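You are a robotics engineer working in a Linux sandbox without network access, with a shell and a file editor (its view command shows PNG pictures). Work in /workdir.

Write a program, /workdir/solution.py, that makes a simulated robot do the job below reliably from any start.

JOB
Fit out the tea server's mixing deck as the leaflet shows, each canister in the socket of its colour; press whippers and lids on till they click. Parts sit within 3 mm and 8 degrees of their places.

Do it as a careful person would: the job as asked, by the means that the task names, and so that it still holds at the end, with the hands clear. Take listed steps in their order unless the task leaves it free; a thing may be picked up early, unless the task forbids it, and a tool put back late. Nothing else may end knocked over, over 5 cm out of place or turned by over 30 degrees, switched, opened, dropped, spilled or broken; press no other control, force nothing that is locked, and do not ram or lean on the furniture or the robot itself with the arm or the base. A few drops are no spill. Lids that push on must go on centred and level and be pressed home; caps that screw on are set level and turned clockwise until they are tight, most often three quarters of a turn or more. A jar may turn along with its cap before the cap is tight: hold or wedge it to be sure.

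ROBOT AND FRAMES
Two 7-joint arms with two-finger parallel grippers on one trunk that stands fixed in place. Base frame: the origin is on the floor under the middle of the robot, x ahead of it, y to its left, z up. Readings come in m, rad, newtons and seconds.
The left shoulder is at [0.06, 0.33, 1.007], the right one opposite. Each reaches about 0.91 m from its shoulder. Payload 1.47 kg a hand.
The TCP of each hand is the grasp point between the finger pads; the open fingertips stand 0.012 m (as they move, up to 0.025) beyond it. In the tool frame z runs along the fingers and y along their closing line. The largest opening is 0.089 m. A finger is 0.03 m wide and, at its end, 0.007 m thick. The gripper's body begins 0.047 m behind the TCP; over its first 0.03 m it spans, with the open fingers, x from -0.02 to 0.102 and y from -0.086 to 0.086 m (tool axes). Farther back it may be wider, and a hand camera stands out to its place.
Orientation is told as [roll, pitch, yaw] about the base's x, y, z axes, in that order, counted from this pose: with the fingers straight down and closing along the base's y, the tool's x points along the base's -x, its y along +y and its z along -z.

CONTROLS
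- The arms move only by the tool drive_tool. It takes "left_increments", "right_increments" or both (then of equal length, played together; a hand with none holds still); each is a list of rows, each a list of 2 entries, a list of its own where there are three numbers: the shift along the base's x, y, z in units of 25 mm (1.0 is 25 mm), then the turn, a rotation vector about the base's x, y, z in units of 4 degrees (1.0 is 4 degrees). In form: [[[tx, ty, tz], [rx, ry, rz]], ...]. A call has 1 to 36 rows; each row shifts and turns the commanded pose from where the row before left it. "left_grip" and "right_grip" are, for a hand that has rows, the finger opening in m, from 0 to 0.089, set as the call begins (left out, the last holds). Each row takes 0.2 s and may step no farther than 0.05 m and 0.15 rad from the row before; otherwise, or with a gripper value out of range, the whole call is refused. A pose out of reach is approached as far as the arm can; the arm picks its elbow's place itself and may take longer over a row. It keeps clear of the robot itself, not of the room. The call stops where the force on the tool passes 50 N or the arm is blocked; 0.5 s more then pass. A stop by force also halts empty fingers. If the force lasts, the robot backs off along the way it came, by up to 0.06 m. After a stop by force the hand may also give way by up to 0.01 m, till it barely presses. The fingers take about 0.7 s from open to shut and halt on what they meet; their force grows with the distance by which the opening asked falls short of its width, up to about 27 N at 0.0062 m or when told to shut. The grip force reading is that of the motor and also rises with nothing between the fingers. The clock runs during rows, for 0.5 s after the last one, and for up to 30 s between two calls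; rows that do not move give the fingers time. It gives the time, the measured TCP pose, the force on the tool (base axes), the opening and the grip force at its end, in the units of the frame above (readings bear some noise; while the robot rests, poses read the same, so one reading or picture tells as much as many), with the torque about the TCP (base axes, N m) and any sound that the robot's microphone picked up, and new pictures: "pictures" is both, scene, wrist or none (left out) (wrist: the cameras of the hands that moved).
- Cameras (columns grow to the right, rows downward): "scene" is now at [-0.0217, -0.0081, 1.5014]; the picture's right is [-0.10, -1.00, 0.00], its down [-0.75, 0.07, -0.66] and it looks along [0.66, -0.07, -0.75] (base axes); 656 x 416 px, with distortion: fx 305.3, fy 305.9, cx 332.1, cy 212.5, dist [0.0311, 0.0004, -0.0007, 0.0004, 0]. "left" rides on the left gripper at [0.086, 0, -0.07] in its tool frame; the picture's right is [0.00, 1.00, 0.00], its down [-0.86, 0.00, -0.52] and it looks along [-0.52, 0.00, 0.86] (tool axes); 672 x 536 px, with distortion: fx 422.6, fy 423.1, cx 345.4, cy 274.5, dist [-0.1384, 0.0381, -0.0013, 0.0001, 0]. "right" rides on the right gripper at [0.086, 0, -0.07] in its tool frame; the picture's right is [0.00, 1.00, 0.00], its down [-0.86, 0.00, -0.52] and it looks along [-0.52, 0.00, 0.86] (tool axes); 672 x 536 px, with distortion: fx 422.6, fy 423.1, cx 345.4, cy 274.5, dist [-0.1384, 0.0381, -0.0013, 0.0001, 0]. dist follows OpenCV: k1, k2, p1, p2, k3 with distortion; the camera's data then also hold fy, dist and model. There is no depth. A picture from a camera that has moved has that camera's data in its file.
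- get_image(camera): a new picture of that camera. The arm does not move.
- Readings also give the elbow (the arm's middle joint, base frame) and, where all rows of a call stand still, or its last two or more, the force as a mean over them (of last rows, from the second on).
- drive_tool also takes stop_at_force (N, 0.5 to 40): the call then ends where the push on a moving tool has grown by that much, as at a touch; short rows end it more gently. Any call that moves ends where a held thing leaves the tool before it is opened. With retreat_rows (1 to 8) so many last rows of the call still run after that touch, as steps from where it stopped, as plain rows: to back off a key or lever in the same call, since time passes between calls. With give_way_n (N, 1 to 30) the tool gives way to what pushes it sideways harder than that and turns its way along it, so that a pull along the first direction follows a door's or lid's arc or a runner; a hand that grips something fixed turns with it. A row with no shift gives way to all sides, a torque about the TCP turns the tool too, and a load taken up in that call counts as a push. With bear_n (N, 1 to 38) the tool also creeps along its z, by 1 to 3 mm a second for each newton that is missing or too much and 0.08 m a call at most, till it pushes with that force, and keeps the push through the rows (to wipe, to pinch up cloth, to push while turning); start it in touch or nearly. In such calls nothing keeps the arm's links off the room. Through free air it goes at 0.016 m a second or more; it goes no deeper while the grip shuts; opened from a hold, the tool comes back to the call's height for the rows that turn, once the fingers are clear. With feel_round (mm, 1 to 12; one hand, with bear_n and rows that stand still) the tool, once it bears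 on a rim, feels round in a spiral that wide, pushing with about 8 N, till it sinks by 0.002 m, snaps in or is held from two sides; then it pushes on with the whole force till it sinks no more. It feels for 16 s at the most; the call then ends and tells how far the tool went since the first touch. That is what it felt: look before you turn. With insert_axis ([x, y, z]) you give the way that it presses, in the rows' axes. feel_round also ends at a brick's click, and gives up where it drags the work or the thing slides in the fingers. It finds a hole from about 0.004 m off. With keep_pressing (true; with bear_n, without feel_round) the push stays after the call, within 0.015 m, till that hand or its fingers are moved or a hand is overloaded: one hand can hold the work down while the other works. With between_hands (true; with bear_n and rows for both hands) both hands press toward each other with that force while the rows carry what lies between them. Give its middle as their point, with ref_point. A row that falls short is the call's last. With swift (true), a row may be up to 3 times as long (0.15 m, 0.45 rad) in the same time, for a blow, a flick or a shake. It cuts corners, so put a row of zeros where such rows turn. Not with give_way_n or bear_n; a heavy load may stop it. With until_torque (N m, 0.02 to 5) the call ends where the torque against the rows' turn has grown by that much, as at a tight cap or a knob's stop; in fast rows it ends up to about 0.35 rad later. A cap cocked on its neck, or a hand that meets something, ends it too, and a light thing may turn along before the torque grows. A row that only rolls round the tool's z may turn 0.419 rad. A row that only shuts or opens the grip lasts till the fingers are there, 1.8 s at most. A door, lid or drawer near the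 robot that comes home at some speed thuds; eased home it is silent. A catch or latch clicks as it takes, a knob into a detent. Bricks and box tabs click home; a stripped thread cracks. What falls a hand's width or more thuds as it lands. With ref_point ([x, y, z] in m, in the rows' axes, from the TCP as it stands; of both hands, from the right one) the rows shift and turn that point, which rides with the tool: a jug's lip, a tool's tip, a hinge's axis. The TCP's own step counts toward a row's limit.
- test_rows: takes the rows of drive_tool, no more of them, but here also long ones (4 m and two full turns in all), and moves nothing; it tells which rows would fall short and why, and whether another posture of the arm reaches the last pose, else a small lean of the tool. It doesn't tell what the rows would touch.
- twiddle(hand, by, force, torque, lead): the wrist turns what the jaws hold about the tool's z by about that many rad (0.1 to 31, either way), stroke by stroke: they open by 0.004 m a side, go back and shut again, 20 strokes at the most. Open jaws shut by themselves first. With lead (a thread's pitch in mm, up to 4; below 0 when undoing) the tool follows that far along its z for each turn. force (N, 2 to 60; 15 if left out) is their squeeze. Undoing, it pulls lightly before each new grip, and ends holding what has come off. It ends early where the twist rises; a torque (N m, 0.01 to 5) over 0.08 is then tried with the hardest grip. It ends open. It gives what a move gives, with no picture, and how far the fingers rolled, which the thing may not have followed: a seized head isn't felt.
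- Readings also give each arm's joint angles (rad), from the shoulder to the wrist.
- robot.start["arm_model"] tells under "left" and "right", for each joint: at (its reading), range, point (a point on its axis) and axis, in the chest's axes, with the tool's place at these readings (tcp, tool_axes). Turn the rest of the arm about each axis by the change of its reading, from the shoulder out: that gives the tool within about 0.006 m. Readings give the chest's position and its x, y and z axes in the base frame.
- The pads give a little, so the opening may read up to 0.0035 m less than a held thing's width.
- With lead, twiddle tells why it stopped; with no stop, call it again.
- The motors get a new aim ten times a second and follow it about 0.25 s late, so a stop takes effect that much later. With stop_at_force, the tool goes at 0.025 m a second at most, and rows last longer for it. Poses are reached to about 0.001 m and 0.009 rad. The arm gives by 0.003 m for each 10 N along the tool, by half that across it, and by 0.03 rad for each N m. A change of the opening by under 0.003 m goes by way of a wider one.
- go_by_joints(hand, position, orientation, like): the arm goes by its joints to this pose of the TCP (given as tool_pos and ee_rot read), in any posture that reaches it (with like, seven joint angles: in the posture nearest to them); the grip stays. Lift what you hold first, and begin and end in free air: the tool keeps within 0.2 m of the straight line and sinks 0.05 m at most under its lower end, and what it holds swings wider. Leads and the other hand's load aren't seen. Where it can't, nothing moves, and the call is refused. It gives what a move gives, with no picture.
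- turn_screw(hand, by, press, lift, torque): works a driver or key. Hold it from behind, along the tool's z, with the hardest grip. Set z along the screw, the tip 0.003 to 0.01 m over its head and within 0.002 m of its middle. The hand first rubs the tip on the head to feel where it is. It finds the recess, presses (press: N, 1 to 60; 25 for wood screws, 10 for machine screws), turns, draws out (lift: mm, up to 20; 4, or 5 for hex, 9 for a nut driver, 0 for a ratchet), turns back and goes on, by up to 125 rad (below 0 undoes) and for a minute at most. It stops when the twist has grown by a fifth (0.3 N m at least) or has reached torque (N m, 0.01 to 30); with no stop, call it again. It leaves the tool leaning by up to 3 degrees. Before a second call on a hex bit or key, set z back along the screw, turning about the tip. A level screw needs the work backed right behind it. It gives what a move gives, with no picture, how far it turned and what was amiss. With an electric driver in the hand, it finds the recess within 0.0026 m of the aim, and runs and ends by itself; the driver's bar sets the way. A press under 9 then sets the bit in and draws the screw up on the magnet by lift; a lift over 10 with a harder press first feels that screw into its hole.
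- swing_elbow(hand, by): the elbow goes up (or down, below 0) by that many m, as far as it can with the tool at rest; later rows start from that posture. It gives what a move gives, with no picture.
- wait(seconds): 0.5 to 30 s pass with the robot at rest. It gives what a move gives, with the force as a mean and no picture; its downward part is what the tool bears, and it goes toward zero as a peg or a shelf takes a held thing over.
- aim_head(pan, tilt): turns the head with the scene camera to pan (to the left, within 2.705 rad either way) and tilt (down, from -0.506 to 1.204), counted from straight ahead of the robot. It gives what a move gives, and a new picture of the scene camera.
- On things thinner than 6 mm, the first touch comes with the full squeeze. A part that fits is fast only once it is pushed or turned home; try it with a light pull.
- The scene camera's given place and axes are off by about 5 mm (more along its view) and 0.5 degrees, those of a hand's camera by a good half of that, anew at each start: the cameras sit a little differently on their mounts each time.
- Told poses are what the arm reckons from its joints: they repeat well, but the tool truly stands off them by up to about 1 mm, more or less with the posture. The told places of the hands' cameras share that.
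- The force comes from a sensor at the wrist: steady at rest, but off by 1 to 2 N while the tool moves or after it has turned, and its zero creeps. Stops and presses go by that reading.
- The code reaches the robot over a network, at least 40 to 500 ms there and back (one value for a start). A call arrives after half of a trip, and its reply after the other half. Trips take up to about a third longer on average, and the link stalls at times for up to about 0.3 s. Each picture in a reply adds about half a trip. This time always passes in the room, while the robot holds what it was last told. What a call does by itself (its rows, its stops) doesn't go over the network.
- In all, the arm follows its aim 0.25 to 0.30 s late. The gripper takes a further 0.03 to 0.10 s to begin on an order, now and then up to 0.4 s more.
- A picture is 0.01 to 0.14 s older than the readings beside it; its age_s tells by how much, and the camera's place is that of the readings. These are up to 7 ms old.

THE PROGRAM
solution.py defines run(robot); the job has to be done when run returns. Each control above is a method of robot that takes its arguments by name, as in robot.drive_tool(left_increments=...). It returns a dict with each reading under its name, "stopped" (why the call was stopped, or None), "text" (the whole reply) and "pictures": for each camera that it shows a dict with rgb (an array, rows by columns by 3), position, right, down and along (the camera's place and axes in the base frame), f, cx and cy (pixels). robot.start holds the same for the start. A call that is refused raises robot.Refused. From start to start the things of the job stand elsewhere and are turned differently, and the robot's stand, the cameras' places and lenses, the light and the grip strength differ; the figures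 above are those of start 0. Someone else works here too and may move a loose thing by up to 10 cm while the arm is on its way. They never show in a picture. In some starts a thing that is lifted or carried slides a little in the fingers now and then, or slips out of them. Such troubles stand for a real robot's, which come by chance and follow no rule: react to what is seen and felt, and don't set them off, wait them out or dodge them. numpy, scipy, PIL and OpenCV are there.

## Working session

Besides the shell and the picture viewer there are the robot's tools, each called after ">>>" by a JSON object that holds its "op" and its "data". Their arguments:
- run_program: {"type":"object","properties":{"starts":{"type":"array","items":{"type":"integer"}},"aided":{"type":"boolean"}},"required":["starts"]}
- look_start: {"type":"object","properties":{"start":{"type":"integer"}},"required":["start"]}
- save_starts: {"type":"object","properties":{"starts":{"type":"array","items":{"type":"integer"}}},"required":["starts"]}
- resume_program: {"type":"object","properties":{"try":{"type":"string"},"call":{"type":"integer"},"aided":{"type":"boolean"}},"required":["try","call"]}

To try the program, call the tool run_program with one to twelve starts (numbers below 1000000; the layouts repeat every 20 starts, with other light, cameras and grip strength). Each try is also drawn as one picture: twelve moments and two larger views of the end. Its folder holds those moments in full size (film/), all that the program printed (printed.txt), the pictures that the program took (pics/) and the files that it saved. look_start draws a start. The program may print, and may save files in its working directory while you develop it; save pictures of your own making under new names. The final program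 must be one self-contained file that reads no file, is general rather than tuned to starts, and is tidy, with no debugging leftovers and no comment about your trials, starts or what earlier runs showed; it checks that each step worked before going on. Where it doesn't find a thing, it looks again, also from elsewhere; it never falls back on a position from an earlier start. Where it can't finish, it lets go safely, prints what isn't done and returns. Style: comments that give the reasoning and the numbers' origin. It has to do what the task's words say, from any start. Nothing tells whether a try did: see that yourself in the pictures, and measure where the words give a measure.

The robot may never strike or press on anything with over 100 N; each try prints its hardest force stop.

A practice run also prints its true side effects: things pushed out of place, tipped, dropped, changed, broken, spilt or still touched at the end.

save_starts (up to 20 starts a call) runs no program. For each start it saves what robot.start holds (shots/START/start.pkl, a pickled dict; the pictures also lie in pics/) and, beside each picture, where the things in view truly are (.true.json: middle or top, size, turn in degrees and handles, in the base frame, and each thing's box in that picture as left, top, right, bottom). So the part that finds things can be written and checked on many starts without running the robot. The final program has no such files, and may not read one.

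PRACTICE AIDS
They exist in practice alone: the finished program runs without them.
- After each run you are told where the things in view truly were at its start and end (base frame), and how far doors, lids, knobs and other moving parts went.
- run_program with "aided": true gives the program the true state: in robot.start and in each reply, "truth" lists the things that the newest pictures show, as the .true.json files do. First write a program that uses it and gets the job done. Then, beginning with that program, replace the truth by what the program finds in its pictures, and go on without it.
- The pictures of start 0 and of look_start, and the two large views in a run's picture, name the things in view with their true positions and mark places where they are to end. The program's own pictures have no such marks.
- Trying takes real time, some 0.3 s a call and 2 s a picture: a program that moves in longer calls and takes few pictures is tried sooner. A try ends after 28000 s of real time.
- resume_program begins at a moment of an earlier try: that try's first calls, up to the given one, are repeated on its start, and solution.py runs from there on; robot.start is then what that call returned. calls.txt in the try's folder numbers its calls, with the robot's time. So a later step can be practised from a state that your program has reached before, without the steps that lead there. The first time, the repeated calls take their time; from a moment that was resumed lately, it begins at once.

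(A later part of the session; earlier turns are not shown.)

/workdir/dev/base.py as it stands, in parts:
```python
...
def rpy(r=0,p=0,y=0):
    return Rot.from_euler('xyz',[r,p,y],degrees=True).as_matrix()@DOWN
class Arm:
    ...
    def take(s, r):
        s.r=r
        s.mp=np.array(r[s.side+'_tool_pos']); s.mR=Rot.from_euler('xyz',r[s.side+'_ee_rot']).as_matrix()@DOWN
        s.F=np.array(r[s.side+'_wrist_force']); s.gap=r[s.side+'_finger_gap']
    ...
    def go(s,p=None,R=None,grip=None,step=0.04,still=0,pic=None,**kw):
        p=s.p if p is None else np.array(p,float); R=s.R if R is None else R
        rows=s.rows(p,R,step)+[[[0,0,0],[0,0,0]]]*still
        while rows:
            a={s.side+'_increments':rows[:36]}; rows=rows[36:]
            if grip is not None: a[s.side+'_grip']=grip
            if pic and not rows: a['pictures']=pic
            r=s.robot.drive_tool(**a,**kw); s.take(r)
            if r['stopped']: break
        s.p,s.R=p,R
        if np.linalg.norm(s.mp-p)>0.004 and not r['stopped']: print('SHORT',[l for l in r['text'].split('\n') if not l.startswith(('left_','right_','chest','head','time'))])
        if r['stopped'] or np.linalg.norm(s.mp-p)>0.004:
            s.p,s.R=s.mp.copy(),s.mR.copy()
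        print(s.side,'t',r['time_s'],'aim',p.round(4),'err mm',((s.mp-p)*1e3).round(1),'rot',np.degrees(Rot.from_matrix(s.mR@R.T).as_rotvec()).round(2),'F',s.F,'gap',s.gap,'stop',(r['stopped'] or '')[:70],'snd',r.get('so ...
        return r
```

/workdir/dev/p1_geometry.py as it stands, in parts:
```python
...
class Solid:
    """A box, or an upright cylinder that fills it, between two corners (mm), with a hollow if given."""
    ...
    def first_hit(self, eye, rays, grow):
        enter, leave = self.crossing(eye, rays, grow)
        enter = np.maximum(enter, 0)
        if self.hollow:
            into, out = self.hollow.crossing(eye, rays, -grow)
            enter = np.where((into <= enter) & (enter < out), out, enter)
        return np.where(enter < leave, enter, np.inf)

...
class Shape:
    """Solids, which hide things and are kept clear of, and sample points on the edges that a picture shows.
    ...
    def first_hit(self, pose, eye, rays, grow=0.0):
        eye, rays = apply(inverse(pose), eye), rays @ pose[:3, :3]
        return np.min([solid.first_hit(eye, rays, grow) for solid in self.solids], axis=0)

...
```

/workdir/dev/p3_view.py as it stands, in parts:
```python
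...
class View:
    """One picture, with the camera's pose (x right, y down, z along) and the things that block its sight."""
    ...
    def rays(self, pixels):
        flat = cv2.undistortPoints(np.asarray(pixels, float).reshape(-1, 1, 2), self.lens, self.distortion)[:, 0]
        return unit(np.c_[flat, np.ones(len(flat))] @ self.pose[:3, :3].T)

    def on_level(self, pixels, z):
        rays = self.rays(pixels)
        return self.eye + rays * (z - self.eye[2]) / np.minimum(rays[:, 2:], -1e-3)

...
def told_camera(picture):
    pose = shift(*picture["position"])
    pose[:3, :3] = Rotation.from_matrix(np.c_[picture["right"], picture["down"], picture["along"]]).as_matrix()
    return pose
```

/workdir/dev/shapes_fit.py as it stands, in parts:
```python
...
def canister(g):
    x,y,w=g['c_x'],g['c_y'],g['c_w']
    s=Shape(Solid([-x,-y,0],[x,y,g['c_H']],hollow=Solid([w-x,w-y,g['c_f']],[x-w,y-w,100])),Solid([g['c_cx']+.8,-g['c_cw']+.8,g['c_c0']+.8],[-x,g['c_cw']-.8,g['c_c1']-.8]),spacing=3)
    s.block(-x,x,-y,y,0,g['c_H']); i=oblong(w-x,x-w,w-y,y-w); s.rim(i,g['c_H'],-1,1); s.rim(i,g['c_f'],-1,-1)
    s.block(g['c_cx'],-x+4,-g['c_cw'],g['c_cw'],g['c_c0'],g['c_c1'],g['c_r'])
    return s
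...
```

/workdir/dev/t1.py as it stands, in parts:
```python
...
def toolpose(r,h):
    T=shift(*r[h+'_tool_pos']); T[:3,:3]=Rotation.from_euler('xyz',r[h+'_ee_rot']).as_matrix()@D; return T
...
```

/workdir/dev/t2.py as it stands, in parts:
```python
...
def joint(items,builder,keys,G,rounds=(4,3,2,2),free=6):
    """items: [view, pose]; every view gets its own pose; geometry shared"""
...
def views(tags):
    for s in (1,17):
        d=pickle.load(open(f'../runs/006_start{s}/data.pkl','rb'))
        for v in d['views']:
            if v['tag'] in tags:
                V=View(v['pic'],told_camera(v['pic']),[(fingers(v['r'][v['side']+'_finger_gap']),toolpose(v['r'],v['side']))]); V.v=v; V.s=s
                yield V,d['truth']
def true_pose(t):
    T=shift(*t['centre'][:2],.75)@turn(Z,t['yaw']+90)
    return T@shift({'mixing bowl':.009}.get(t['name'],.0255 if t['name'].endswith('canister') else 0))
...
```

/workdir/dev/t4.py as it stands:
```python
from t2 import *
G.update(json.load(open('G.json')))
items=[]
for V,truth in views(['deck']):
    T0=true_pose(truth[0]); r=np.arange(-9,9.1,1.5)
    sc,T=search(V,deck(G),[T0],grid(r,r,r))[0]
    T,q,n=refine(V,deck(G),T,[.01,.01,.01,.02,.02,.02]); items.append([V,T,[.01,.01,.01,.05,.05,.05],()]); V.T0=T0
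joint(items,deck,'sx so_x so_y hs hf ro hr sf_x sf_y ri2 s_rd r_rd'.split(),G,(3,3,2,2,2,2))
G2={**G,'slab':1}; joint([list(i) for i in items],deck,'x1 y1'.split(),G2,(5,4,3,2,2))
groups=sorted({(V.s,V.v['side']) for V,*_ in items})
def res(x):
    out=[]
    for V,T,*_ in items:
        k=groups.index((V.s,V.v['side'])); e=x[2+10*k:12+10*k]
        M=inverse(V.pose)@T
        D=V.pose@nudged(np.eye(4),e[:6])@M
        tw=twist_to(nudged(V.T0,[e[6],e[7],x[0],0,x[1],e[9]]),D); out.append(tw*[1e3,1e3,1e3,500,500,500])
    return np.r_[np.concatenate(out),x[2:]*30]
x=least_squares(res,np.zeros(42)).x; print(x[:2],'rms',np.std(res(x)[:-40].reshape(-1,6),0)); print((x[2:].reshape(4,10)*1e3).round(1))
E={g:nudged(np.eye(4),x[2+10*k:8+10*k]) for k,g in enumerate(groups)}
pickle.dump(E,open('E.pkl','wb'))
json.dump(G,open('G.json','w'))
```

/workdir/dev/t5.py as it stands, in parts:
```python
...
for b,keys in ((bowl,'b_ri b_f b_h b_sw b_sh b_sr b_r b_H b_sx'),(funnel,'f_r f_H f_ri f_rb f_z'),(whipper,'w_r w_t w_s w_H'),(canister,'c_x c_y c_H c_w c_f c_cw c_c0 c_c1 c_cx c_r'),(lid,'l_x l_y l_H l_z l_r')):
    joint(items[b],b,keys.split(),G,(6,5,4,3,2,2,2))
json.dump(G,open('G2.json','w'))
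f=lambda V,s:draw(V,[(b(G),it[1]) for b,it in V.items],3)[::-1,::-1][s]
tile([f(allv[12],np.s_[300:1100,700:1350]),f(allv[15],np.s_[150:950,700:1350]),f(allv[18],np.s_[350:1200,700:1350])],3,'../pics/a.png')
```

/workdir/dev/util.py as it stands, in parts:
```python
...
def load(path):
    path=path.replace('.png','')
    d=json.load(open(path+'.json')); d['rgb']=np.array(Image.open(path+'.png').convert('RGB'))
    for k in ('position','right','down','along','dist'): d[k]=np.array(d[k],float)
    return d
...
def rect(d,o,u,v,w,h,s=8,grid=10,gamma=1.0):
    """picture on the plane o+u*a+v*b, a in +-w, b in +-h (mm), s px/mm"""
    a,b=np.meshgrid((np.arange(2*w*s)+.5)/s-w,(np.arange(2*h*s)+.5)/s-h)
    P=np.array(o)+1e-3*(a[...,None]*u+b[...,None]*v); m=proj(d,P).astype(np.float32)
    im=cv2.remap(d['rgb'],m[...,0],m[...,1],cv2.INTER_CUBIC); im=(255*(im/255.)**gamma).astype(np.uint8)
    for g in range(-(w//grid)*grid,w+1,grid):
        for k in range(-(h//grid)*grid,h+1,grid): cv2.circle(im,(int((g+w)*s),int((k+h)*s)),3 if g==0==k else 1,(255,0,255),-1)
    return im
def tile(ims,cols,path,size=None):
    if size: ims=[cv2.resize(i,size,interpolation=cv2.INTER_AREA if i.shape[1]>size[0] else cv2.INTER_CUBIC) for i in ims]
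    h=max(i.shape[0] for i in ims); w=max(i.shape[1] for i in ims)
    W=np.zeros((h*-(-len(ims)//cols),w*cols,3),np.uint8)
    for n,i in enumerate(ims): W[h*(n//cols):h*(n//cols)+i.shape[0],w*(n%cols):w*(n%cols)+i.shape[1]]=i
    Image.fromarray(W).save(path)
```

View /workdir/pics/a.png

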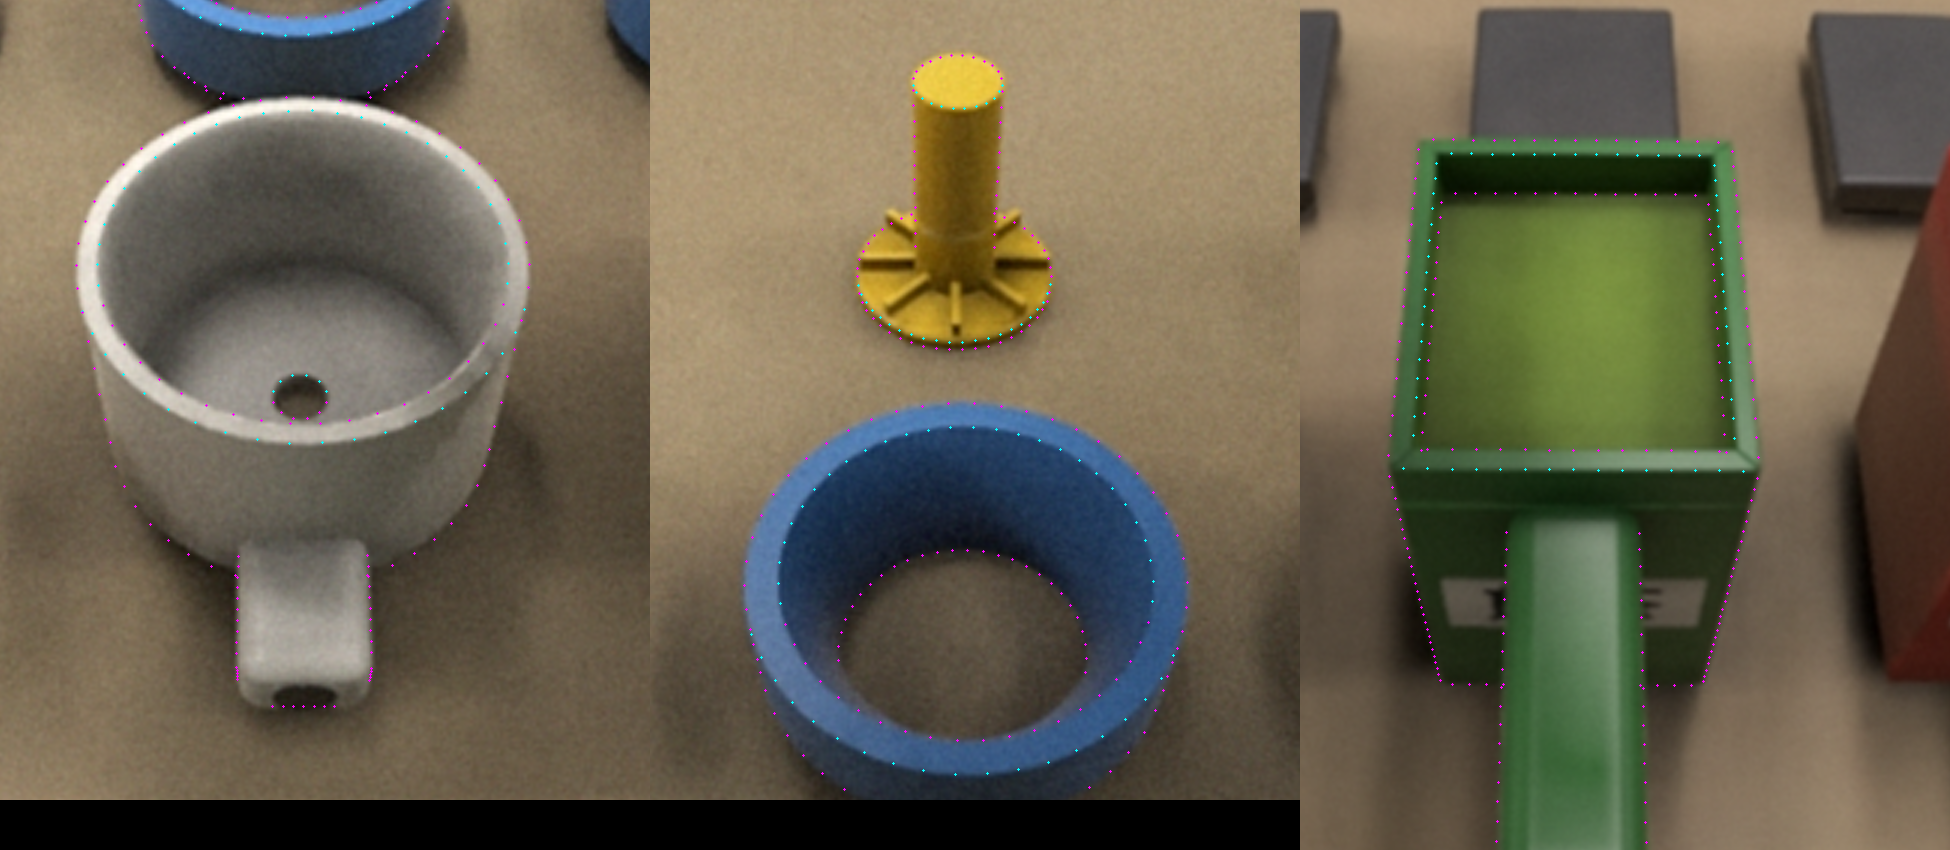

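```bash
cd /workdir; sed -i "s/^        print(s.side,'t'/        if r['stopped']: print(s.side,'t'/" dev/base.py; cat dev/base.py > solution.py; cat >> solution.py <<'E'
def run(robot):
    L=Arm(robot,'left'); R=Arm(robot,'right'); out=[]
    T=robot.start['truth']; d=[t for t in T if t['name']=='mixing deck'][0]; dx,dy=d['centre'][0]-0.695,d['centre'][1]+0.03
    def ori(tilt=0,yaw=0): return Rot.from_euler('z',yaw,degrees=True).as_matrix()@Rot.from_euler('y',-tilt,degrees=True).as_matrix()@rpy(0,0,180)
    def snap(A,tag,p,Rm,grip=None):
        A.go(np.array(p)+[dx,dy,0],Rm,grip=grip,still=1,pic='wrist')
        out.append(dict(tag=tag,side=A.side,pic=A.r['pictures'][A.side],r={k:v for k,v in A.r.items() if k not in('pictures',)}))
    for A,y in ((L,0.33),(R,-0.33)):
        r=robot.go_by_joints(hand=A.side,position=[0.47,y,1.03],orientation=[0,0,np.pi],like=[0.3,-0.2,-0.2,2.1,0,1.2,0.2]); A.take(r); A.p,A.R=A.mp.copy(),A.mR.copy()
        print(r['time_s'],A.mp,r[A.side+'_ee_rot'],r[A.side+'_joint angles'],r[A.side+'_elbow'])
    snap(R,'survey',[0.62,-0.284,0.98],ori(25))
    snap(R,'bowls',[0.58,-0.284,0.84],ori())
    snap(R,'bowls',[0.59,-0.26,0.84],ori(20,30))
    snap(R,'funnels',[0.667,-0.284,0.83],ori(10))
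    snap(R,'whippers',[0.738,-0.284,0.84],ori(0))
    snap(R,'whippers',[0.72,-0.284,0.85],ori(20,-30))
    snap(R,'deck',[0.68,-0.03,0.93],ori(25))
    snap(R,'deck',[0.66,-0.03,0.85],ori(10))
    snap(R,'deck',[0.66,-0.03,0.89],ori(0))
    snap(R,'deck',[0.68,-0.03,0.90],ori(20,-45))
    snap(R,'deck',[0.66,-0.03,0.89],ori(15,60))
    snap(R,'deck',[0.66,-0.10,0.86],ori(10))
    snap(R,'deck',[0.66,0.045,0.86],ori(15))
    print(R.r['right_joint angles'],R.r['right_elbow'])
    R.go([0.55,-0.3,0.95],ori())
    for g in (0.089,0.068,0.054,0.048,0.03,0.012): snap(R,'fingers',[0.70,-0.56,0.90],ori(20),g)
    R.go([0.47,-0.35,1.03],ori(),grip=0.089)
    snap(L,'survey',[0.62,0.22,1.0],ori(25))
    snap(L,'cans',[0.62,0.22,0.89],ori())
    snap(L,'cans',[0.62,0.22,0.90],ori(25))
    snap(L,'cans',[0.62,0.22,0.90],ori(10,50))
    snap(L,'cans',[0.62,0.22,0.90],ori(10,-50))
    snap(L,'lids',[0.73,0.22,0.87],ori(10))
    snap(L,'lids',[0.73,0.22,0.85],ori(25,-30))
    snap(L,'deck',[0.70,0.03,0.90],ori(20))
    snap(L,'deck',[0.74,-0.03,0.88],ori(30))
    snap(L,'deck',[0.66,-0.02,0.90],ori(15,-50))
    snap(L,'deck',[0.66,0.0,0.92],ori(20,35))
    snap(L,'far',[0.74,-0.105,0.88],ori(45))
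    print(L.r['left_joint angles'],L.r['left_elbow'])
    L.go([0.47,0.33,1.03],ori())
    pickle.dump(dict(views=out,truth=T),open('data.pkl','wb'))
E
```

```text
(no output)
```

>>> {"op": "run_program", "data": {"starts": [5,8,14], "aided": true}}

```text
start 5: the program ran to its end; ended at 102 s after 36 calls; force stops 0; side effects: none; picture: runs/007_start5/film.png
truly, at the start (base frame, m): mixing deck middle [0.69, -0.063, 0.77], turned -90.0 degrees; mixing bowl middle [0.569, -0.235, 0.767], turned -90.0 degrees; blue funnel middle [0.662, -0.235, 0.76], turned -90.0 degrees; green canister middle [0.588, 0.187, 0.791], turned -90.0 degrees; mixing bowl middle [0.57, -0.317, 0.767], turned -90.0 degrees; blue funnel middle [0.663, -0.317, 0.76], turned -90.0 degrees; brown canister middle [0.588, 0.269, 0.791], turned -90.0 degrees; mixing bowl middle [0.57, -0.399, 0.767], turned -90.0 degrees; blue funnel middle [0.663, -0.399, 0.76], turned -90.0 degrees; red canister middle [0.589, 0.105, 0.791], turned -90.0 degrees; yellow whipper middle [0.733, -0.235, 0.769], turned -90.0 degrees; canister lid middle [0.724, 0.105, 0.758], turned -90.0 degrees; yellow whipper middle [0.734, -0.317, 0.769], turned -90.0 degrees; canister lid middle [0.724, 0.187, 0.758], turned -90.0 degrees; yellow whipper middle [0.734, -0.399, 0.769], turned -90.0 degrees; canister lid middle [0.724, 0.269, 0.758], turned -90.0 degrees
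truly, at the end (base frame, m): mixing deck middle [0.69, -0.063, 0.77], turned -90.0 degrees; mixing bowl middle [0.569, -0.235, 0.767], turned -90.0 degrees; blue funnel middle [0.662, -0.235, 0.76], turned -90.0 degrees; green canister middle [0.588, 0.187, 0.791], turned -90.0 degrees; mixing bowl middle [0.57, -0.317, 0.767], turned -90.0 degrees; blue funnel middle [0.663, -0.317, 0.76], turned -90.0 degrees; brown canister middle [0.588, 0.269, 0.791], turned -90.0 degrees; mixing bowl middle [0.57, -0.399, 0.767], turned -90.0 degrees; blue funnel middle [0.663, -0.399, 0.76], turned -90.0 degrees; red canister middle [0.589, 0.105, 0.791], turned -90.0 degrees; yellow whipper middle [0.733, -0.235, 0.769], turned -90.0 degrees; canister lid middle [0.724, 0.105, 0.758], turned -90.0 degrees; yellow whipper middle [0.734, -0.317, 0.769], turned -90.0 degrees; canister lid middle [0.724, 0.187, 0.758], turned -90.0 degrees; yellow whipper middle [0.734, -0.399, 0.769], turned -90.0 degrees; canister lid middle [0.724, 0.269, 0.758], turned -90.0 degrees
4.2 [0.4702 0.33   1.0299] [0.005, 0.003, 3.14] [0.251, -0.241, -0.227, 2.107, -0.052, 1.267, 0.044] [0.043, 0.346, 1.3041]
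8.1 [ 0.4704 -0.3302  1.0298] [0.002, 0.0, 3.14] [0.262, -0.237, -0.234, 2.103, -0.059, 1.271, 0.052] [0.044, -0.3468, 1.3041]
[0.75, 0.703, -0.26, 1.452, 0.042, 0.777, 0.543] [0.236, -0.1839, 1.1981]
[0.876, 1.073, -0.372, 0.977, -0.382, 0.571, 1.061] [0.2538, 0.1269, 1.104]

start 8: the program ran to its end; ended at 96 s after 36 calls; force stops 0; side effects: none; picture: runs/007_start8/film.png
truly, at the start (base frame, m): mixing deck middle [0.698, -0.043, 0.77], turned -91.0 degrees; mixing bowl middle [0.575, -0.213, 0.767], turned -91.0 degrees; blue funnel middle [0.668, -0.214, 0.76], turned -91.0 degrees; green canister middle [0.601, 0.208, 0.791], turned -91.0 degrees; mixing bowl middle [0.574, -0.295, 0.767], turned -91.0 degrees; blue funnel middle [0.667, -0.296, 0.76], turned -91.0 degrees; brown canister middle [0.602, 0.29, 0.791], turned -91.0 degrees; mixing bowl middle [0.573, -0.377, 0.767], turned -91.0 degrees; blue funnel middle [0.666, -0.378, 0.76], turned -91.0 degrees; red canister middle [0.6, 0.126, 0.791], turned -91.0 degrees; yellow whipper middle [0.739, -0.215, 0.769], turned -91.0 degrees; canister lid middle [0.735, 0.125, 0.758], turned -91.0 degrees; yellow whipper middle [0.738, -0.297, 0.769], turned -91.0 degrees; canister lid middle [0.736, 0.207, 0.758], turned -91.0 degrees; yellow whipper middle [0.737, -0.379, 0.769], turned -91.0 degrees; canister lid middle [0.737, 0.289, 0.758], turned -91.0 degrees
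truly, at the end (base frame, m): mixing deck middle [0.698, -0.043, 0.77], turned -91.0 degrees; mixing bowl middle [0.575, -0.213, 0.767], turned -91.0 degrees; blue funnel middle [0.668, -0.214, 0.76], turned -91.0 degrees; green canister middle [0.601, 0.208, 0.791], turned -91.0 degrees; mixing bowl middle [0.574, -0.295, 0.767], turned -91.0 degrees; blue funnel middle [0.667, -0.296, 0.76], turned -91.0 degrees; brown canister middle [0.602, 0.29, 0.791], turned -91.0 degrees; mixing bowl middle [0.573, -0.377, 0.767], turned -91.0 degrees; blue funnel middle [0.666, -0.378, 0.76], turned -91.0 degrees; red canister middle [0.6, 0.126, 0.791], turned -91.0 degrees; yellow whipper middle [0.739, -0.215, 0.769], turned -91.0 degrees; canister lid middle [0.735, 0.125, 0.758], turned -91.0 degrees; yellow whipper middle [0.738, -0.297, 0.769], turned -91.0 degrees; canister lid middle [0.736, 0.207, 0.758], turned -91.0 degrees; yellow whipper middle [0.737, -0.379, 0.769], turned -91.0 degrees; canister lid middle [0.737, 0.289, 0.758], turned -91.0 degrees
3.8 [0.4704 0.3301 1.0302] [-0.002, -0.003, -3.142] [0.253, -0.234, -0.227, 2.096, -0.056, 1.278, 0.049] [0.0449, 0.346, 1.3042]
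7.8 [ 0.4705 -0.3303  1.0302] [0.0, -0.004, 3.138] [0.271, -0.234, -0.244, 2.096, -0.058, 1.276, 0.052] [0.046, -0.347, 1.3042]
[0.728, 0.764, -0.213, 1.339, 0.0, 0.826, 0.586] [0.2469, -0.1789, 1.1829]
[0.888, 1.044, -0.429, 1.061, -0.323, 0.503, 1.018] [0.2521, 0.1281, 1.113]

start 14: the program ran to its end; ended at 78 s after 36 calls; force stops 0; side effects: none; picture: runs/007_start14/film.png
truly, at the start (base frame, m): mixing deck middle [0.687, -0.032, 0.77], turned -90.0 degrees; mixing bowl middle [0.566, -0.203, 0.767], turned -90.0 degrees; blue funnel middle [0.659, -0.204, 0.76], turned -90.0 degrees; green canister middle [0.588, 0.219, 0.791], turned -90.0 degrees; mixing bowl middle [0.565, -0.285, 0.767], turned -90.0 degrees; blue funnel middle [0.658, -0.286, 0.76], turned -90.0 degrees; brown canister middle [0.588, 0.301, 0.791], turned -90.0 degrees; mixing bowl middle [0.565, -0.367, 0.767], turned -90.0 degrees; blue funnel middle [0.658, -0.368, 0.76], turned -90.0 degrees; red canister middle [0.587, 0.137, 0.791], turned -90.0 degrees; yellow whipper middle [0.73, -0.204, 0.769], turned -90.0 degrees; canister lid middle [0.723, 0.136, 0.758], turned -90.0 degrees; yellow whipper middle [0.729, -0.286, 0.769], turned -90.0 degrees; canister lid middle [0.723, 0.218, 0.758], turned -90.0 degrees; yellow whipper middle [0.729, -0.368, 0.769], turned -90.0 degrees; canister lid middle [0.724, 0.3, 0.758], turned -90.0 degrees
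truly, at the end (base frame, m): mixing deck middle [0.687, -0.032, 0.77], turned -90.0 degrees; mixing bowl middle [0.566, -0.203, 0.767], turned -90.0 degrees; blue funnel middle [0.659, -0.204, 0.76], turned -90.0 degrees; green canister middle [0.588, 0.219, 0.791], turned -90.0 degrees; mixing bowl middle [0.565, -0.285, 0.767], turned -90.0 degrees; blue funnel middle [0.658, -0.286, 0.76], turned -90.0 degrees; brown canister middle [0.588, 0.301, 0.791], turned -90.0 degrees; mixing bowl middle [0.565, -0.367, 0.767], turned -90.0 degrees; blue funnel middle [0.658, -0.368, 0.76], turned -90.0 degrees; red canister middle [0.587, 0.137, 0.791], turned -90.0 degrees; yellow whipper middle [0.73, -0.204, 0.769], turned -90.0 degrees; canister lid middle [0.723, 0.136, 0.758], turned -90.0 degrees; yellow whipper middle [0.729, -0.286, 0.769], turned -90.0 degrees; canister lid middle [0.723, 0.218, 0.758], turned -90.0 degrees; yellow whipper middle [0.729, -0.368, 0.769], turned -90.0 degrees; canister lid middle [0.724, 0.3, 0.758], turned -90.0 degrees
3.9 [0.4698 0.3303 1.0299] [0.0, -0.004, -3.141] [0.239, -0.236, -0.215, 2.101, -0.052, 1.274, 0.045] [0.0441, 0.3448, 1.304]
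7.4 [ 0.4701 -0.3304  1.0297] [0.002, -0.002, -3.14] [0.241, -0.236, -0.216, 2.101, -0.054, 1.274, 0.045] [0.045, -0.3449, 1.3038]
[0.752, 0.757, -0.216, 1.347, 0.0, 0.833, 0.611] [0.2421, -0.1751, 1.1848]
[0.901, 0.974, -0.421, 1.18, -0.393, 0.459, 1.068] [0.2439, 0.1321, 1.132]
```

```bash
cd /workdir/dev; python3 -c "
from util import *
import pickle
d=pickle.load(open('../runs/007_start5/data.pkl','rb'))
v=d['views']
tile([v[i]['pic']['rgb'] for i in (0,1,4,6,7,15,19,21,24)],3,'../pics/a.png',(560,447))
"
```

```text
(no output)
```

View /workdir/pics/a.png

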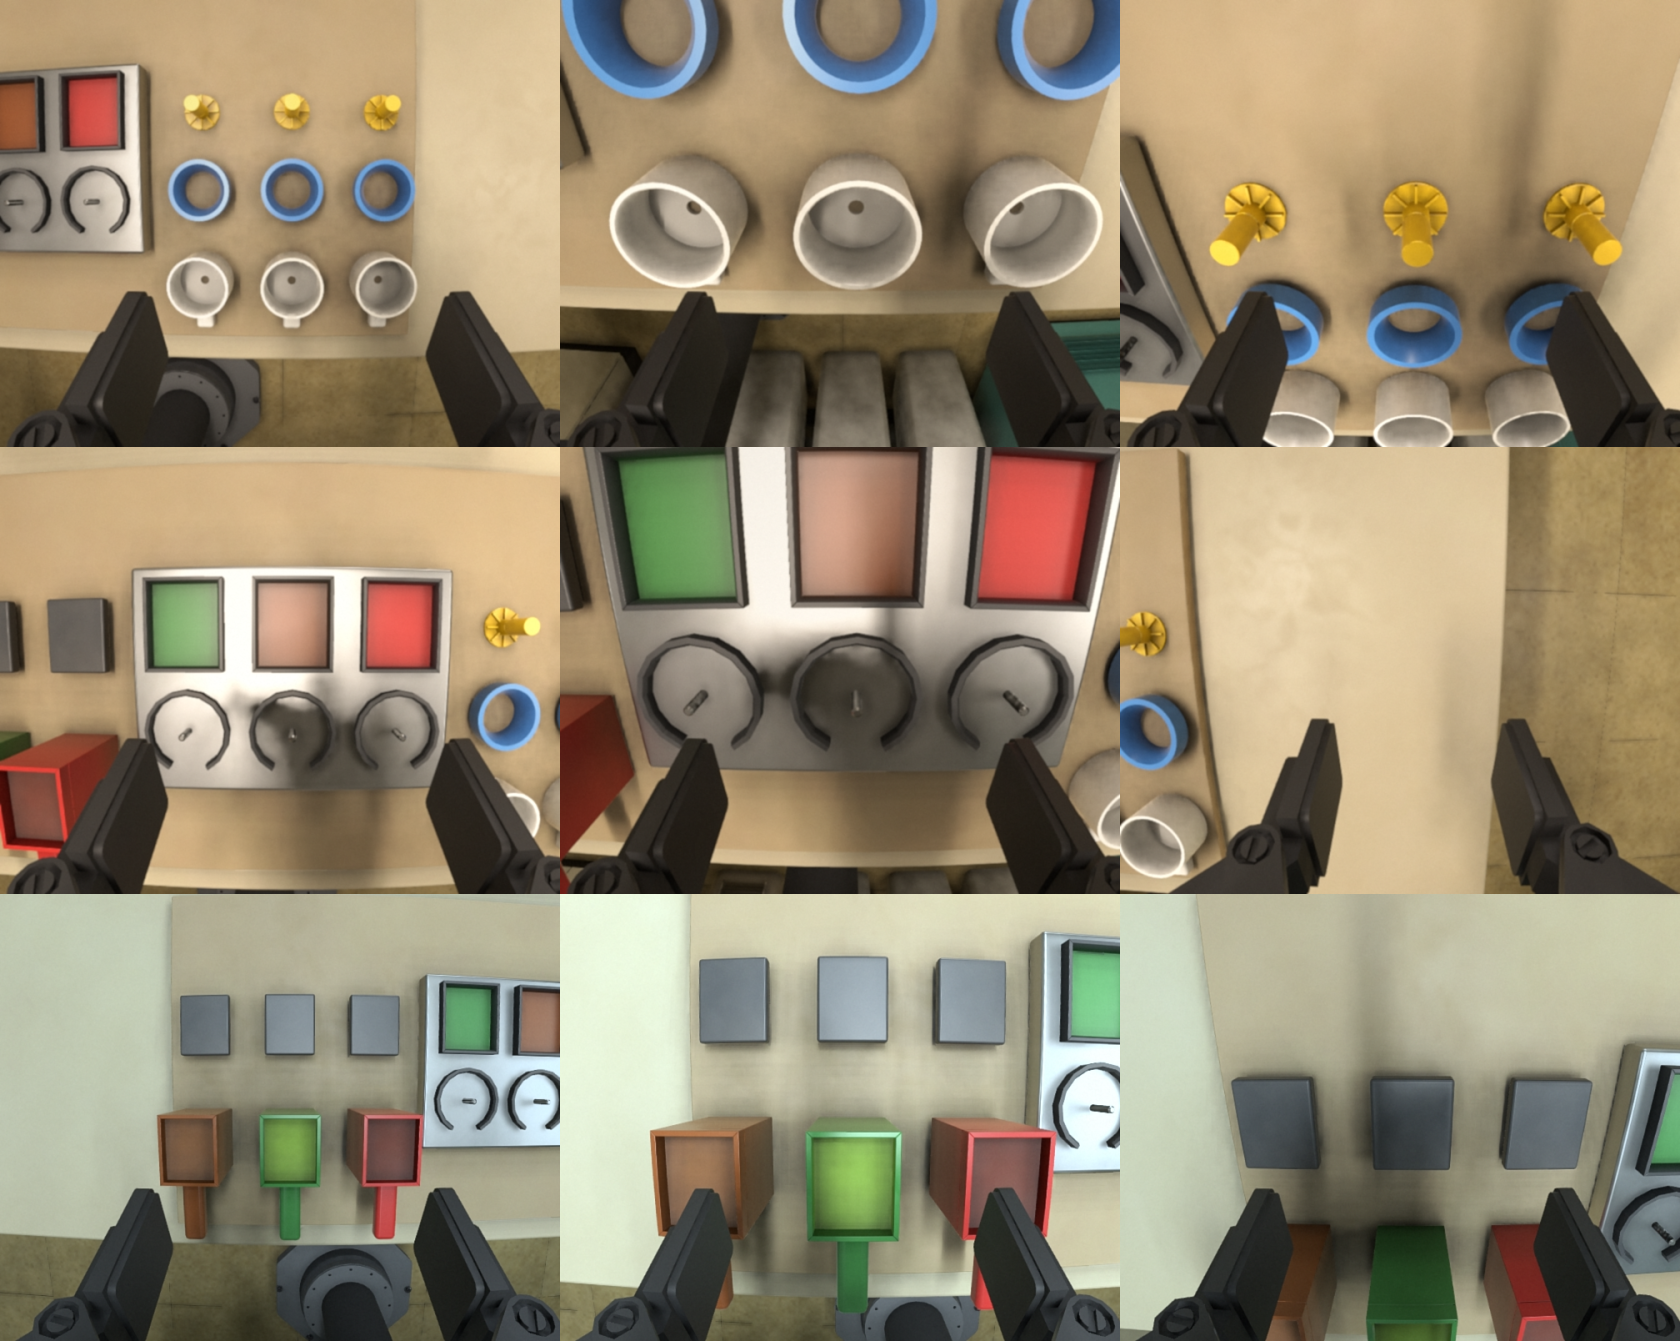

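```bash
cd /workdir/dev; python3 - <<'E'
s=open('t2.py').read()
s=s.replace("for s in (1,17):\n        d=pickle.load(open(f'../runs/006_start{s}/data.pkl','rb'))","for s in (1,17,5,8,14):\n        d=pickle.load(open(f'../runs/00{6 if s in (1,17) else 7}_start{s}/data.pkl','rb'))")
open('t2.py','w').write(s)
s=open('t4.py').read().replace("np.zeros(42)","np.zeros(102)").replace("[:-40]","[:-100]").replace("reshape(4,10)","reshape(10,10)")
s=s.replace("G2={**G,'slab':1}; joint([list(i) for i in items],deck,'x1 y1'.split(),G2,(5,4,3,2,2))","G2={**G,'slab':1,'x1':83,'y1':119,'x0':-85}; joint([list(i) for i in items],deck,'x0 x1 y1 rd'.split(),G2,(5,4,3,2,2))")
s=s.replace("true_pose(truth[0])","true_pose([t for t in truth if 'deck' in t['name']][0])")
open('t4.py','w').write(s)
s=open('shapes_fit.py').read()
s=s.replace("s.rim(i,g['c_H'],-1,1); s.rim(i,g['c_f'],-1,-1)","s.rim(i,g['c_Hi'],-1,1); s.rim(i,g['c_f'],-1,-1)")
open('shapes_fit.py','w').write(s)
import json
G=json.load(open('G.json')); G2=json.load(open('G2.json'))
G.update({k:v for k,v in G2.items() if k[:2] in('b_','f_','w_','c_')}); G['c_Hi']=80; json.dump(G,open('G.json','w'))
s=open('t5.py').read().replace("c_H c_w","c_H c_Hi c_w").replace("(6,5,4,3,2,2,2)","(3,3,2,2,2)")
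s=s.replace("f(allv[12],np.s_[300:1100,700:1350]),f(allv[15],np.s_[150:950,700:1350]),f(allv[18],np.s_[350:1200,700:1350])","f(allv[-10],np.s_[:,:])[::-1,::-1][500:1300,700:1350],f(allv[-5],np.s_[:,:])[::-1,::-1][650:1450,700:1350],f(allv[-2],np.s_[:,:])[::-1,::-1][450:1250,700:1350]")
open('t5.py','w').write(s)
E
time python3 t4.py; time python3 t5.py
```

```text
3 55 0.938 | 3 54 0.941 | 2 55 0.947 | 2 54 0.946 | 2 53 0.947 | 2 53 0.947 | {'sx': 41.96, 'so_x': 33.6, 'so_y': 28.63, 'hs': 29.1, 'hf': 19.93, 'ro': 32.12, 'hr': 27.43, 'sf_x': 29.73, 'sf_y': 24.73, 'ri2': 27.75, 's_rd': 3.07, 'r_rd': 2.62}
5 55 0.857 | 4 55 0.898 | 3 30 0.91 | 2 55 0.924 | 2 55 0.925 | {'x0': -83.97, 'x1': 82.31, 'y1': 118.12, 'rd': 1.02}
[-0.     -0.0029] rms [0.1362 0.1195 0.171  0.5486 0.5213 0.1702]
[[ 0.6 -2.7  1.5  0.4 -2.2  1.3 -1.1 -0.8 -0.  -3.8]
 [ 0.1 -0.   0.9  1.3 -0.9 -0.1 -0.8 -0.2 -0.  -2.2]
 [-2.8 -2.  -5.4  0.3  4.2  1.9  0.4  1.6  0.   2.2]
 [-3.9  0.7  1.9 -0.   4.9 -2.9  1.3 -0.4  0.   3.7]
 [ 0.2 -0.3  2.8  1.3 -1.8  2.4  0.   0.1 -0.   3.4]
 [ 3.3  0.3  1.8 -6.5 -2.2 -3.4  1.8 -1.5  0.   4.7]
 [-2.4 -0.5 -3.7 -5.5 -2.8 -0.5  1.3 -0.1 -0.  -5.9]
 [-1.2  3.1 -3.6 -0.8 -0.1 -0.6 -0.7 -1.3  0.  -4.2]
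 [ 0.2 -1.2 -3.3 -2.1 -6.2 -2.7 -0.7  0.1 -0.  -1.9]
 [ 1.5 -2.8 -1.   2.1  3.   4.8  0.9 -0.2  0.  -1.3]]
3 38 0.9 | 3 38 0.897 | 2 38 0.896 | 2 38 0.895 | 2 38 0.896 | {'b_ri': 24.37, 'b_f': 4.18, 'b_h': 3.75, 'b_sw': 8.04, 'b_sh': 12.48, 'b_sr': 3.41, 'b_r': 26.9, 'b_H': 34.16, 'b_sx': -44.69}
3 71 0.948 | 3 71 0.948 | 2 71 0.947 | 2 71 0.946 | 2 70 0.945 | {'f_r': 26.95, 'f_H': 19.78, 'f_ri': 22.79, 'f_rb': 16.85, 'f_z': 5.73}
3 43 0.913 | 3 43 0.923 | 2 43 0.935 | 2 43 0.935 | 2 43 0.934 | {'w_r': 15.93, 'w_t': 1.89, 'w_s': 6.37, 'w_H': 38.31}
3 35 0.919 | 3 35 0.935 | 2 35 0.935 | 2 35 0.934 | 2 35 0.935 | {'c_x': 29.03, 'c_y': 24.0, 'c_H': 80.55, 'c_Hi': 80.36, 'c_w': 2.88, 'c_f': 71.4, 'c_cw': 9.03, 'c_c0': 56.75, 'c_c1': 71.65, 'c_cx': -80.21, 'c_r': 4.67}
3 30 0.691 | 3 30 0.843 | 2 30 0.838 | 2 30 0.872 | 2 30 0.88 | {'l_x': 28.63, 'l_y': 23.81, 'l_H': 17.2, 'l_z': 6.37, 'l_r': 2.21}
real	0m33.157s
user	0m29.902s
sys	0m2.322s

real	0m26.541s
user	0m23.892s
sys	0m1.608s
```

View /workdir/pics/a.png

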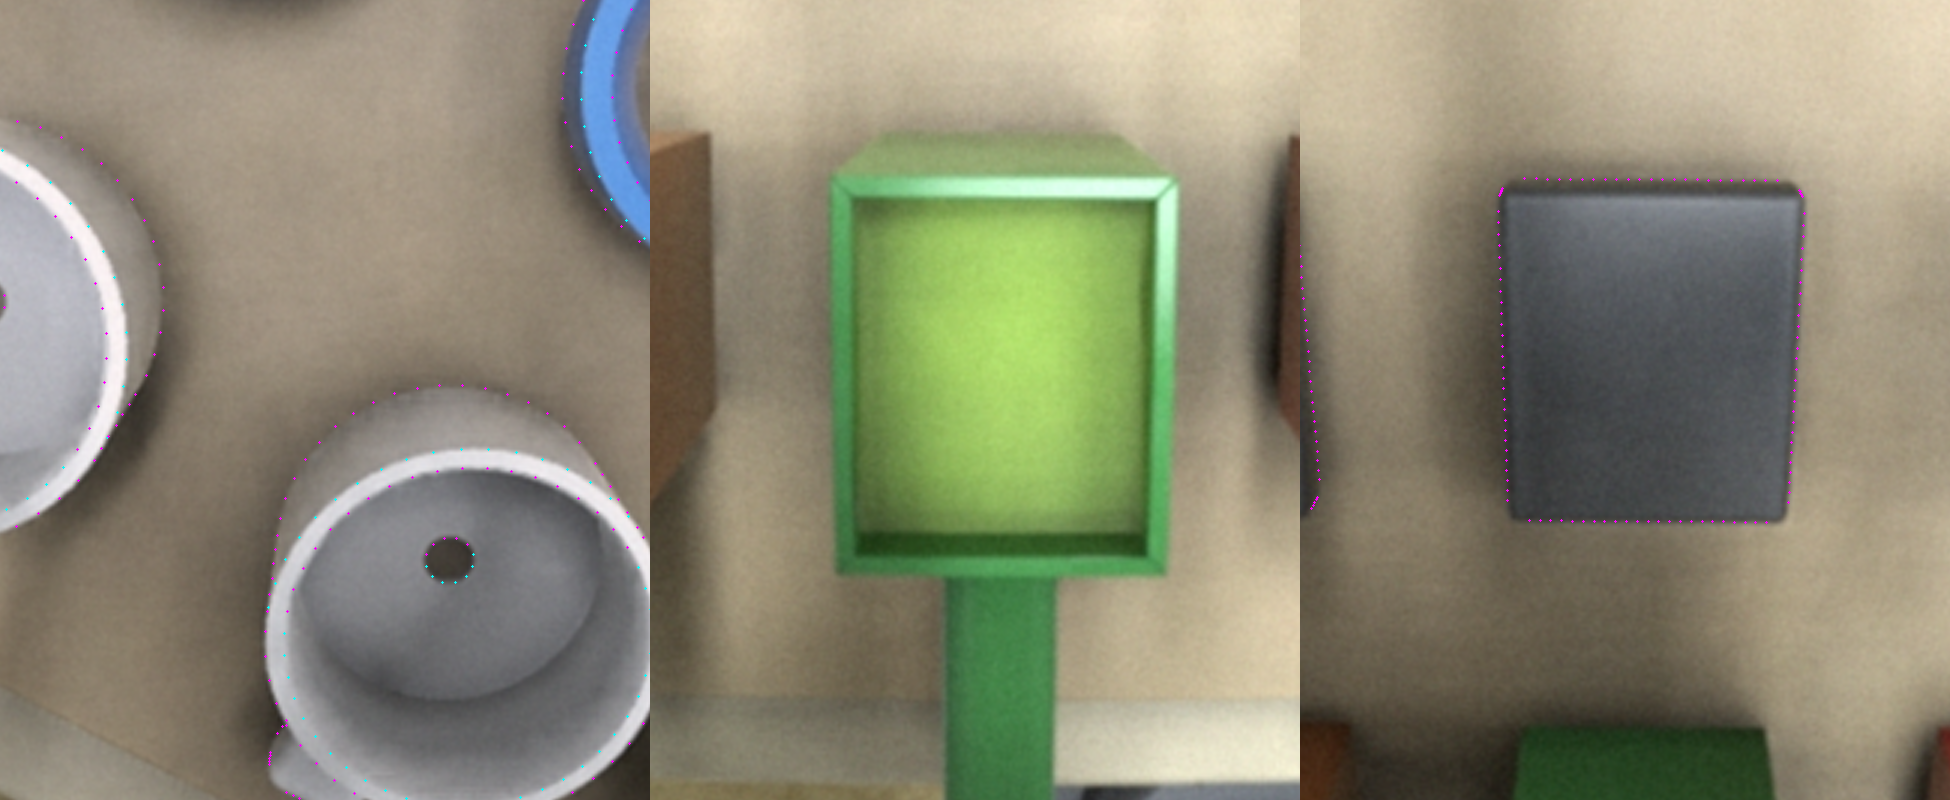

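```bash
cd /workdir/dev; cat > t6.py <<'E'
from t2 import *
G.update(json.load(open('G2.json'))); E=pickle.load(open('E.pkl','rb'))
B={'mixing bowl':bowl,'blue funnel':funnel,'yellow whipper':whipper,'canister lid':lid,'mixing deck':deck}
bof=lambda n:B.get(n,canister)
st={}
for V,truth in views(['survey','bowls','whippers','cans','lids']):
    V=View(V.v['pic'],V.pose@E[V.s,V.v['side']],V.blockers)
    px=np.stack(np.meshgrid(np.arange(4,668,4),np.arange(4,532,4)),-1).reshape(-1,2); rays=V.rays(px)
    ts=[t for t in truth if 'board' not in t['name']]
    D=np.array([bof(t['name'])(G).first_hit(true_pose(t),V.eye,rays,-.0015) for t in ts]); D2=np.array([bof(t['name'])(G).first_hit(true_pose(t),V.eye,rays,.002) for t in ts]+[s.first_hit(p,V.eye,rays,.01) for s,p in V.blockers])
    col=np.log(cv2.GaussianBlur(V.rgb,(0,0),1.2)[px[:,1],px[:,0]].astype(float)+8)
    W=V.on_level(px,.75); d=[t for t in ts if 'deck' in t['name']][0]['centre']
    board=np.isinf(D2.min(0))&(abs(W[:,1]-d[1])<.35)&(abs(W[:,0]-d[0])<.16); table=np.isinf(D2.min(0))&(abs(W[:,1]-d[1])>.375)&(abs(W[:,1]-d[1])<.48)&(abs(W[:,0]-d[0])<.16)
    ref=np.median(col[board],0); c=col-ref; f=np.c_[c[:,0]-c[:,1],c[:,2]-c[:,1],c.mean(1)]
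    st.setdefault('board',[]).append(f[board]); st.setdefault('table',[]).append(f[table])
    for k,t in enumerate(ts): st.setdefault(t['name'],[]).append(f[(D2.argmin(0)==k)&np.isfinite(D[k])])
for k,v in st.items():
    v=np.concatenate(v); print(f'{k:16}',len(v),*[np.percentile(v[:,i],[1,10,50,90,99]).round(2) for i in range(3)])
def fingers(gap):
    g=gap*500; tip=25-(55-np.sqrt(55**2-(g-9)**2)); S=[]
    for s in (1,-1):
        S+=[Solid([-15,s*g,tip-60],[15,s*(g+2.5),tip-3]),Solid([-13,s*g,tip-60],[13,s*(g+7),tip]),Solid([-13,s*g,tip-60],[13,s*(g+12),tip-14]),Solid([-15,s*g,tip-62],[15,s*(g+20),tip-34])]
    return Shape(*S)
ims=[]
for V,truth in views(['fingers']):
    if V.s!=8 or V.v['r']['right_finger_gap'] >.06 and V.v['r']['right_finger_gap']<.08 or .02<V.v['r']['right_finger_gap']<.05: continue
    v=V.v; V=View(v['pic'],V.pose@E[V.s,v['side']],V.blockers)
    px=np.stack(np.meshgrid(np.arange(672),np.arange(536)),-1).reshape(-1,2); rays=V.rays(px)
    m=np.isfinite(fingers(v['r']['right_finger_gap']).first_hit(toolpose(v['r'],'right'),V.eye,rays)).reshape(536,672).astype(np.uint8)
    im=(255*(V.rgb/255)**.6).astype(np.uint8); cv2.drawContours(im,cv2.findContours(m,cv2.RETR_LIST,cv2.CHAIN_APPROX_NONE)[0],-1,(255,0,0),1); ims.append(im[290:])
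tile(ims,3,'../pics/a.png')
# leaflet: foot and top edge from the head pictures
for s in range(0,20,2):
    c=pickle.load(open(f'../shots/{s}/start.pkl','rb'))['pictures']['scene']; V=View(c,told_camera(c))
    d=[t for t in json.load(open(f'../shots/{s}/pics/000_scene.true.json'))['things'] if 'deck' in t['name']][0]['centre']
    ims.append(rect({**c},[d[0]+.2,d[1],.745],np.array([0,-1,0]),np.array([-1,0,0]),250,100,1,grid=50))
tile(ims[3:],5,'../pics/b.png',(400,160))
E
python3 t6.py
```

```text
board            360189 [-0.02 -0.01  0.    0.01  0.03] [-0.05 -0.02 -0.    0.02  0.06] [-0.95 -0.44 -0.    0.15  0.3 ]
table            68448 [-0.07 -0.07 -0.05 -0.04 -0.03] [0.01 0.02 0.04 0.07 0.1 ] [0.07 0.14 0.21 0.34 0.56]
mixing deck      46773 [-0.57 -0.14 -0.1   0.01  0.74] [-0.28 -0.08  0.18  0.2   0.22] [-1.59 -0.9  -0.23  0.3   0.58]
mixing bowl      23389 [-0.12 -0.1  -0.08 -0.04 -0.02] [0.04 0.08 0.14 0.17 0.19] [-0.84 -0.42 -0.08  0.32  0.6 ]
blue funnel      15242 [-0.66 -0.62 -0.51 -0.3  -0.2 ] [0.24 0.41 0.57 0.65 0.68] [-1.1  -0.85 -0.4   0.21  0.45]
green canister   30572 [-0.68 -0.6  -0.31 -0.26 -0.07] [-0.62 -0.55 -0.45 -0.18  0.05] [-1.55 -1.22 -0.55 -0.23  0.17]
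brown canister   22792 [-0.02  0.15  0.25  0.39  0.44] [-0.51 -0.34 -0.14 -0.07  0.06] [-1.68 -1.34 -0.8  -0.42 -0.07]
red canister     24713 [0.05 0.24 0.35 0.87 1.13] [-0.15 -0.09  0.08  0.15  0.19] [-1.52 -1.13 -0.56 -0.2   0.26]
yellow whipper   3672 [-0.11  0.02  0.14  0.17  0.21] [-1.71 -1.4  -1.06 -0.71 -0.32] [-1.19 -0.88 -0.6   0.04  0.25]
canister lid     39780 [-0.12 -0.11 -0.1  -0.09 -0.04] [0.1  0.17 0.19 0.22 0.24] [-1.1  -0.77 -0.31 -0.07  0.07]
```

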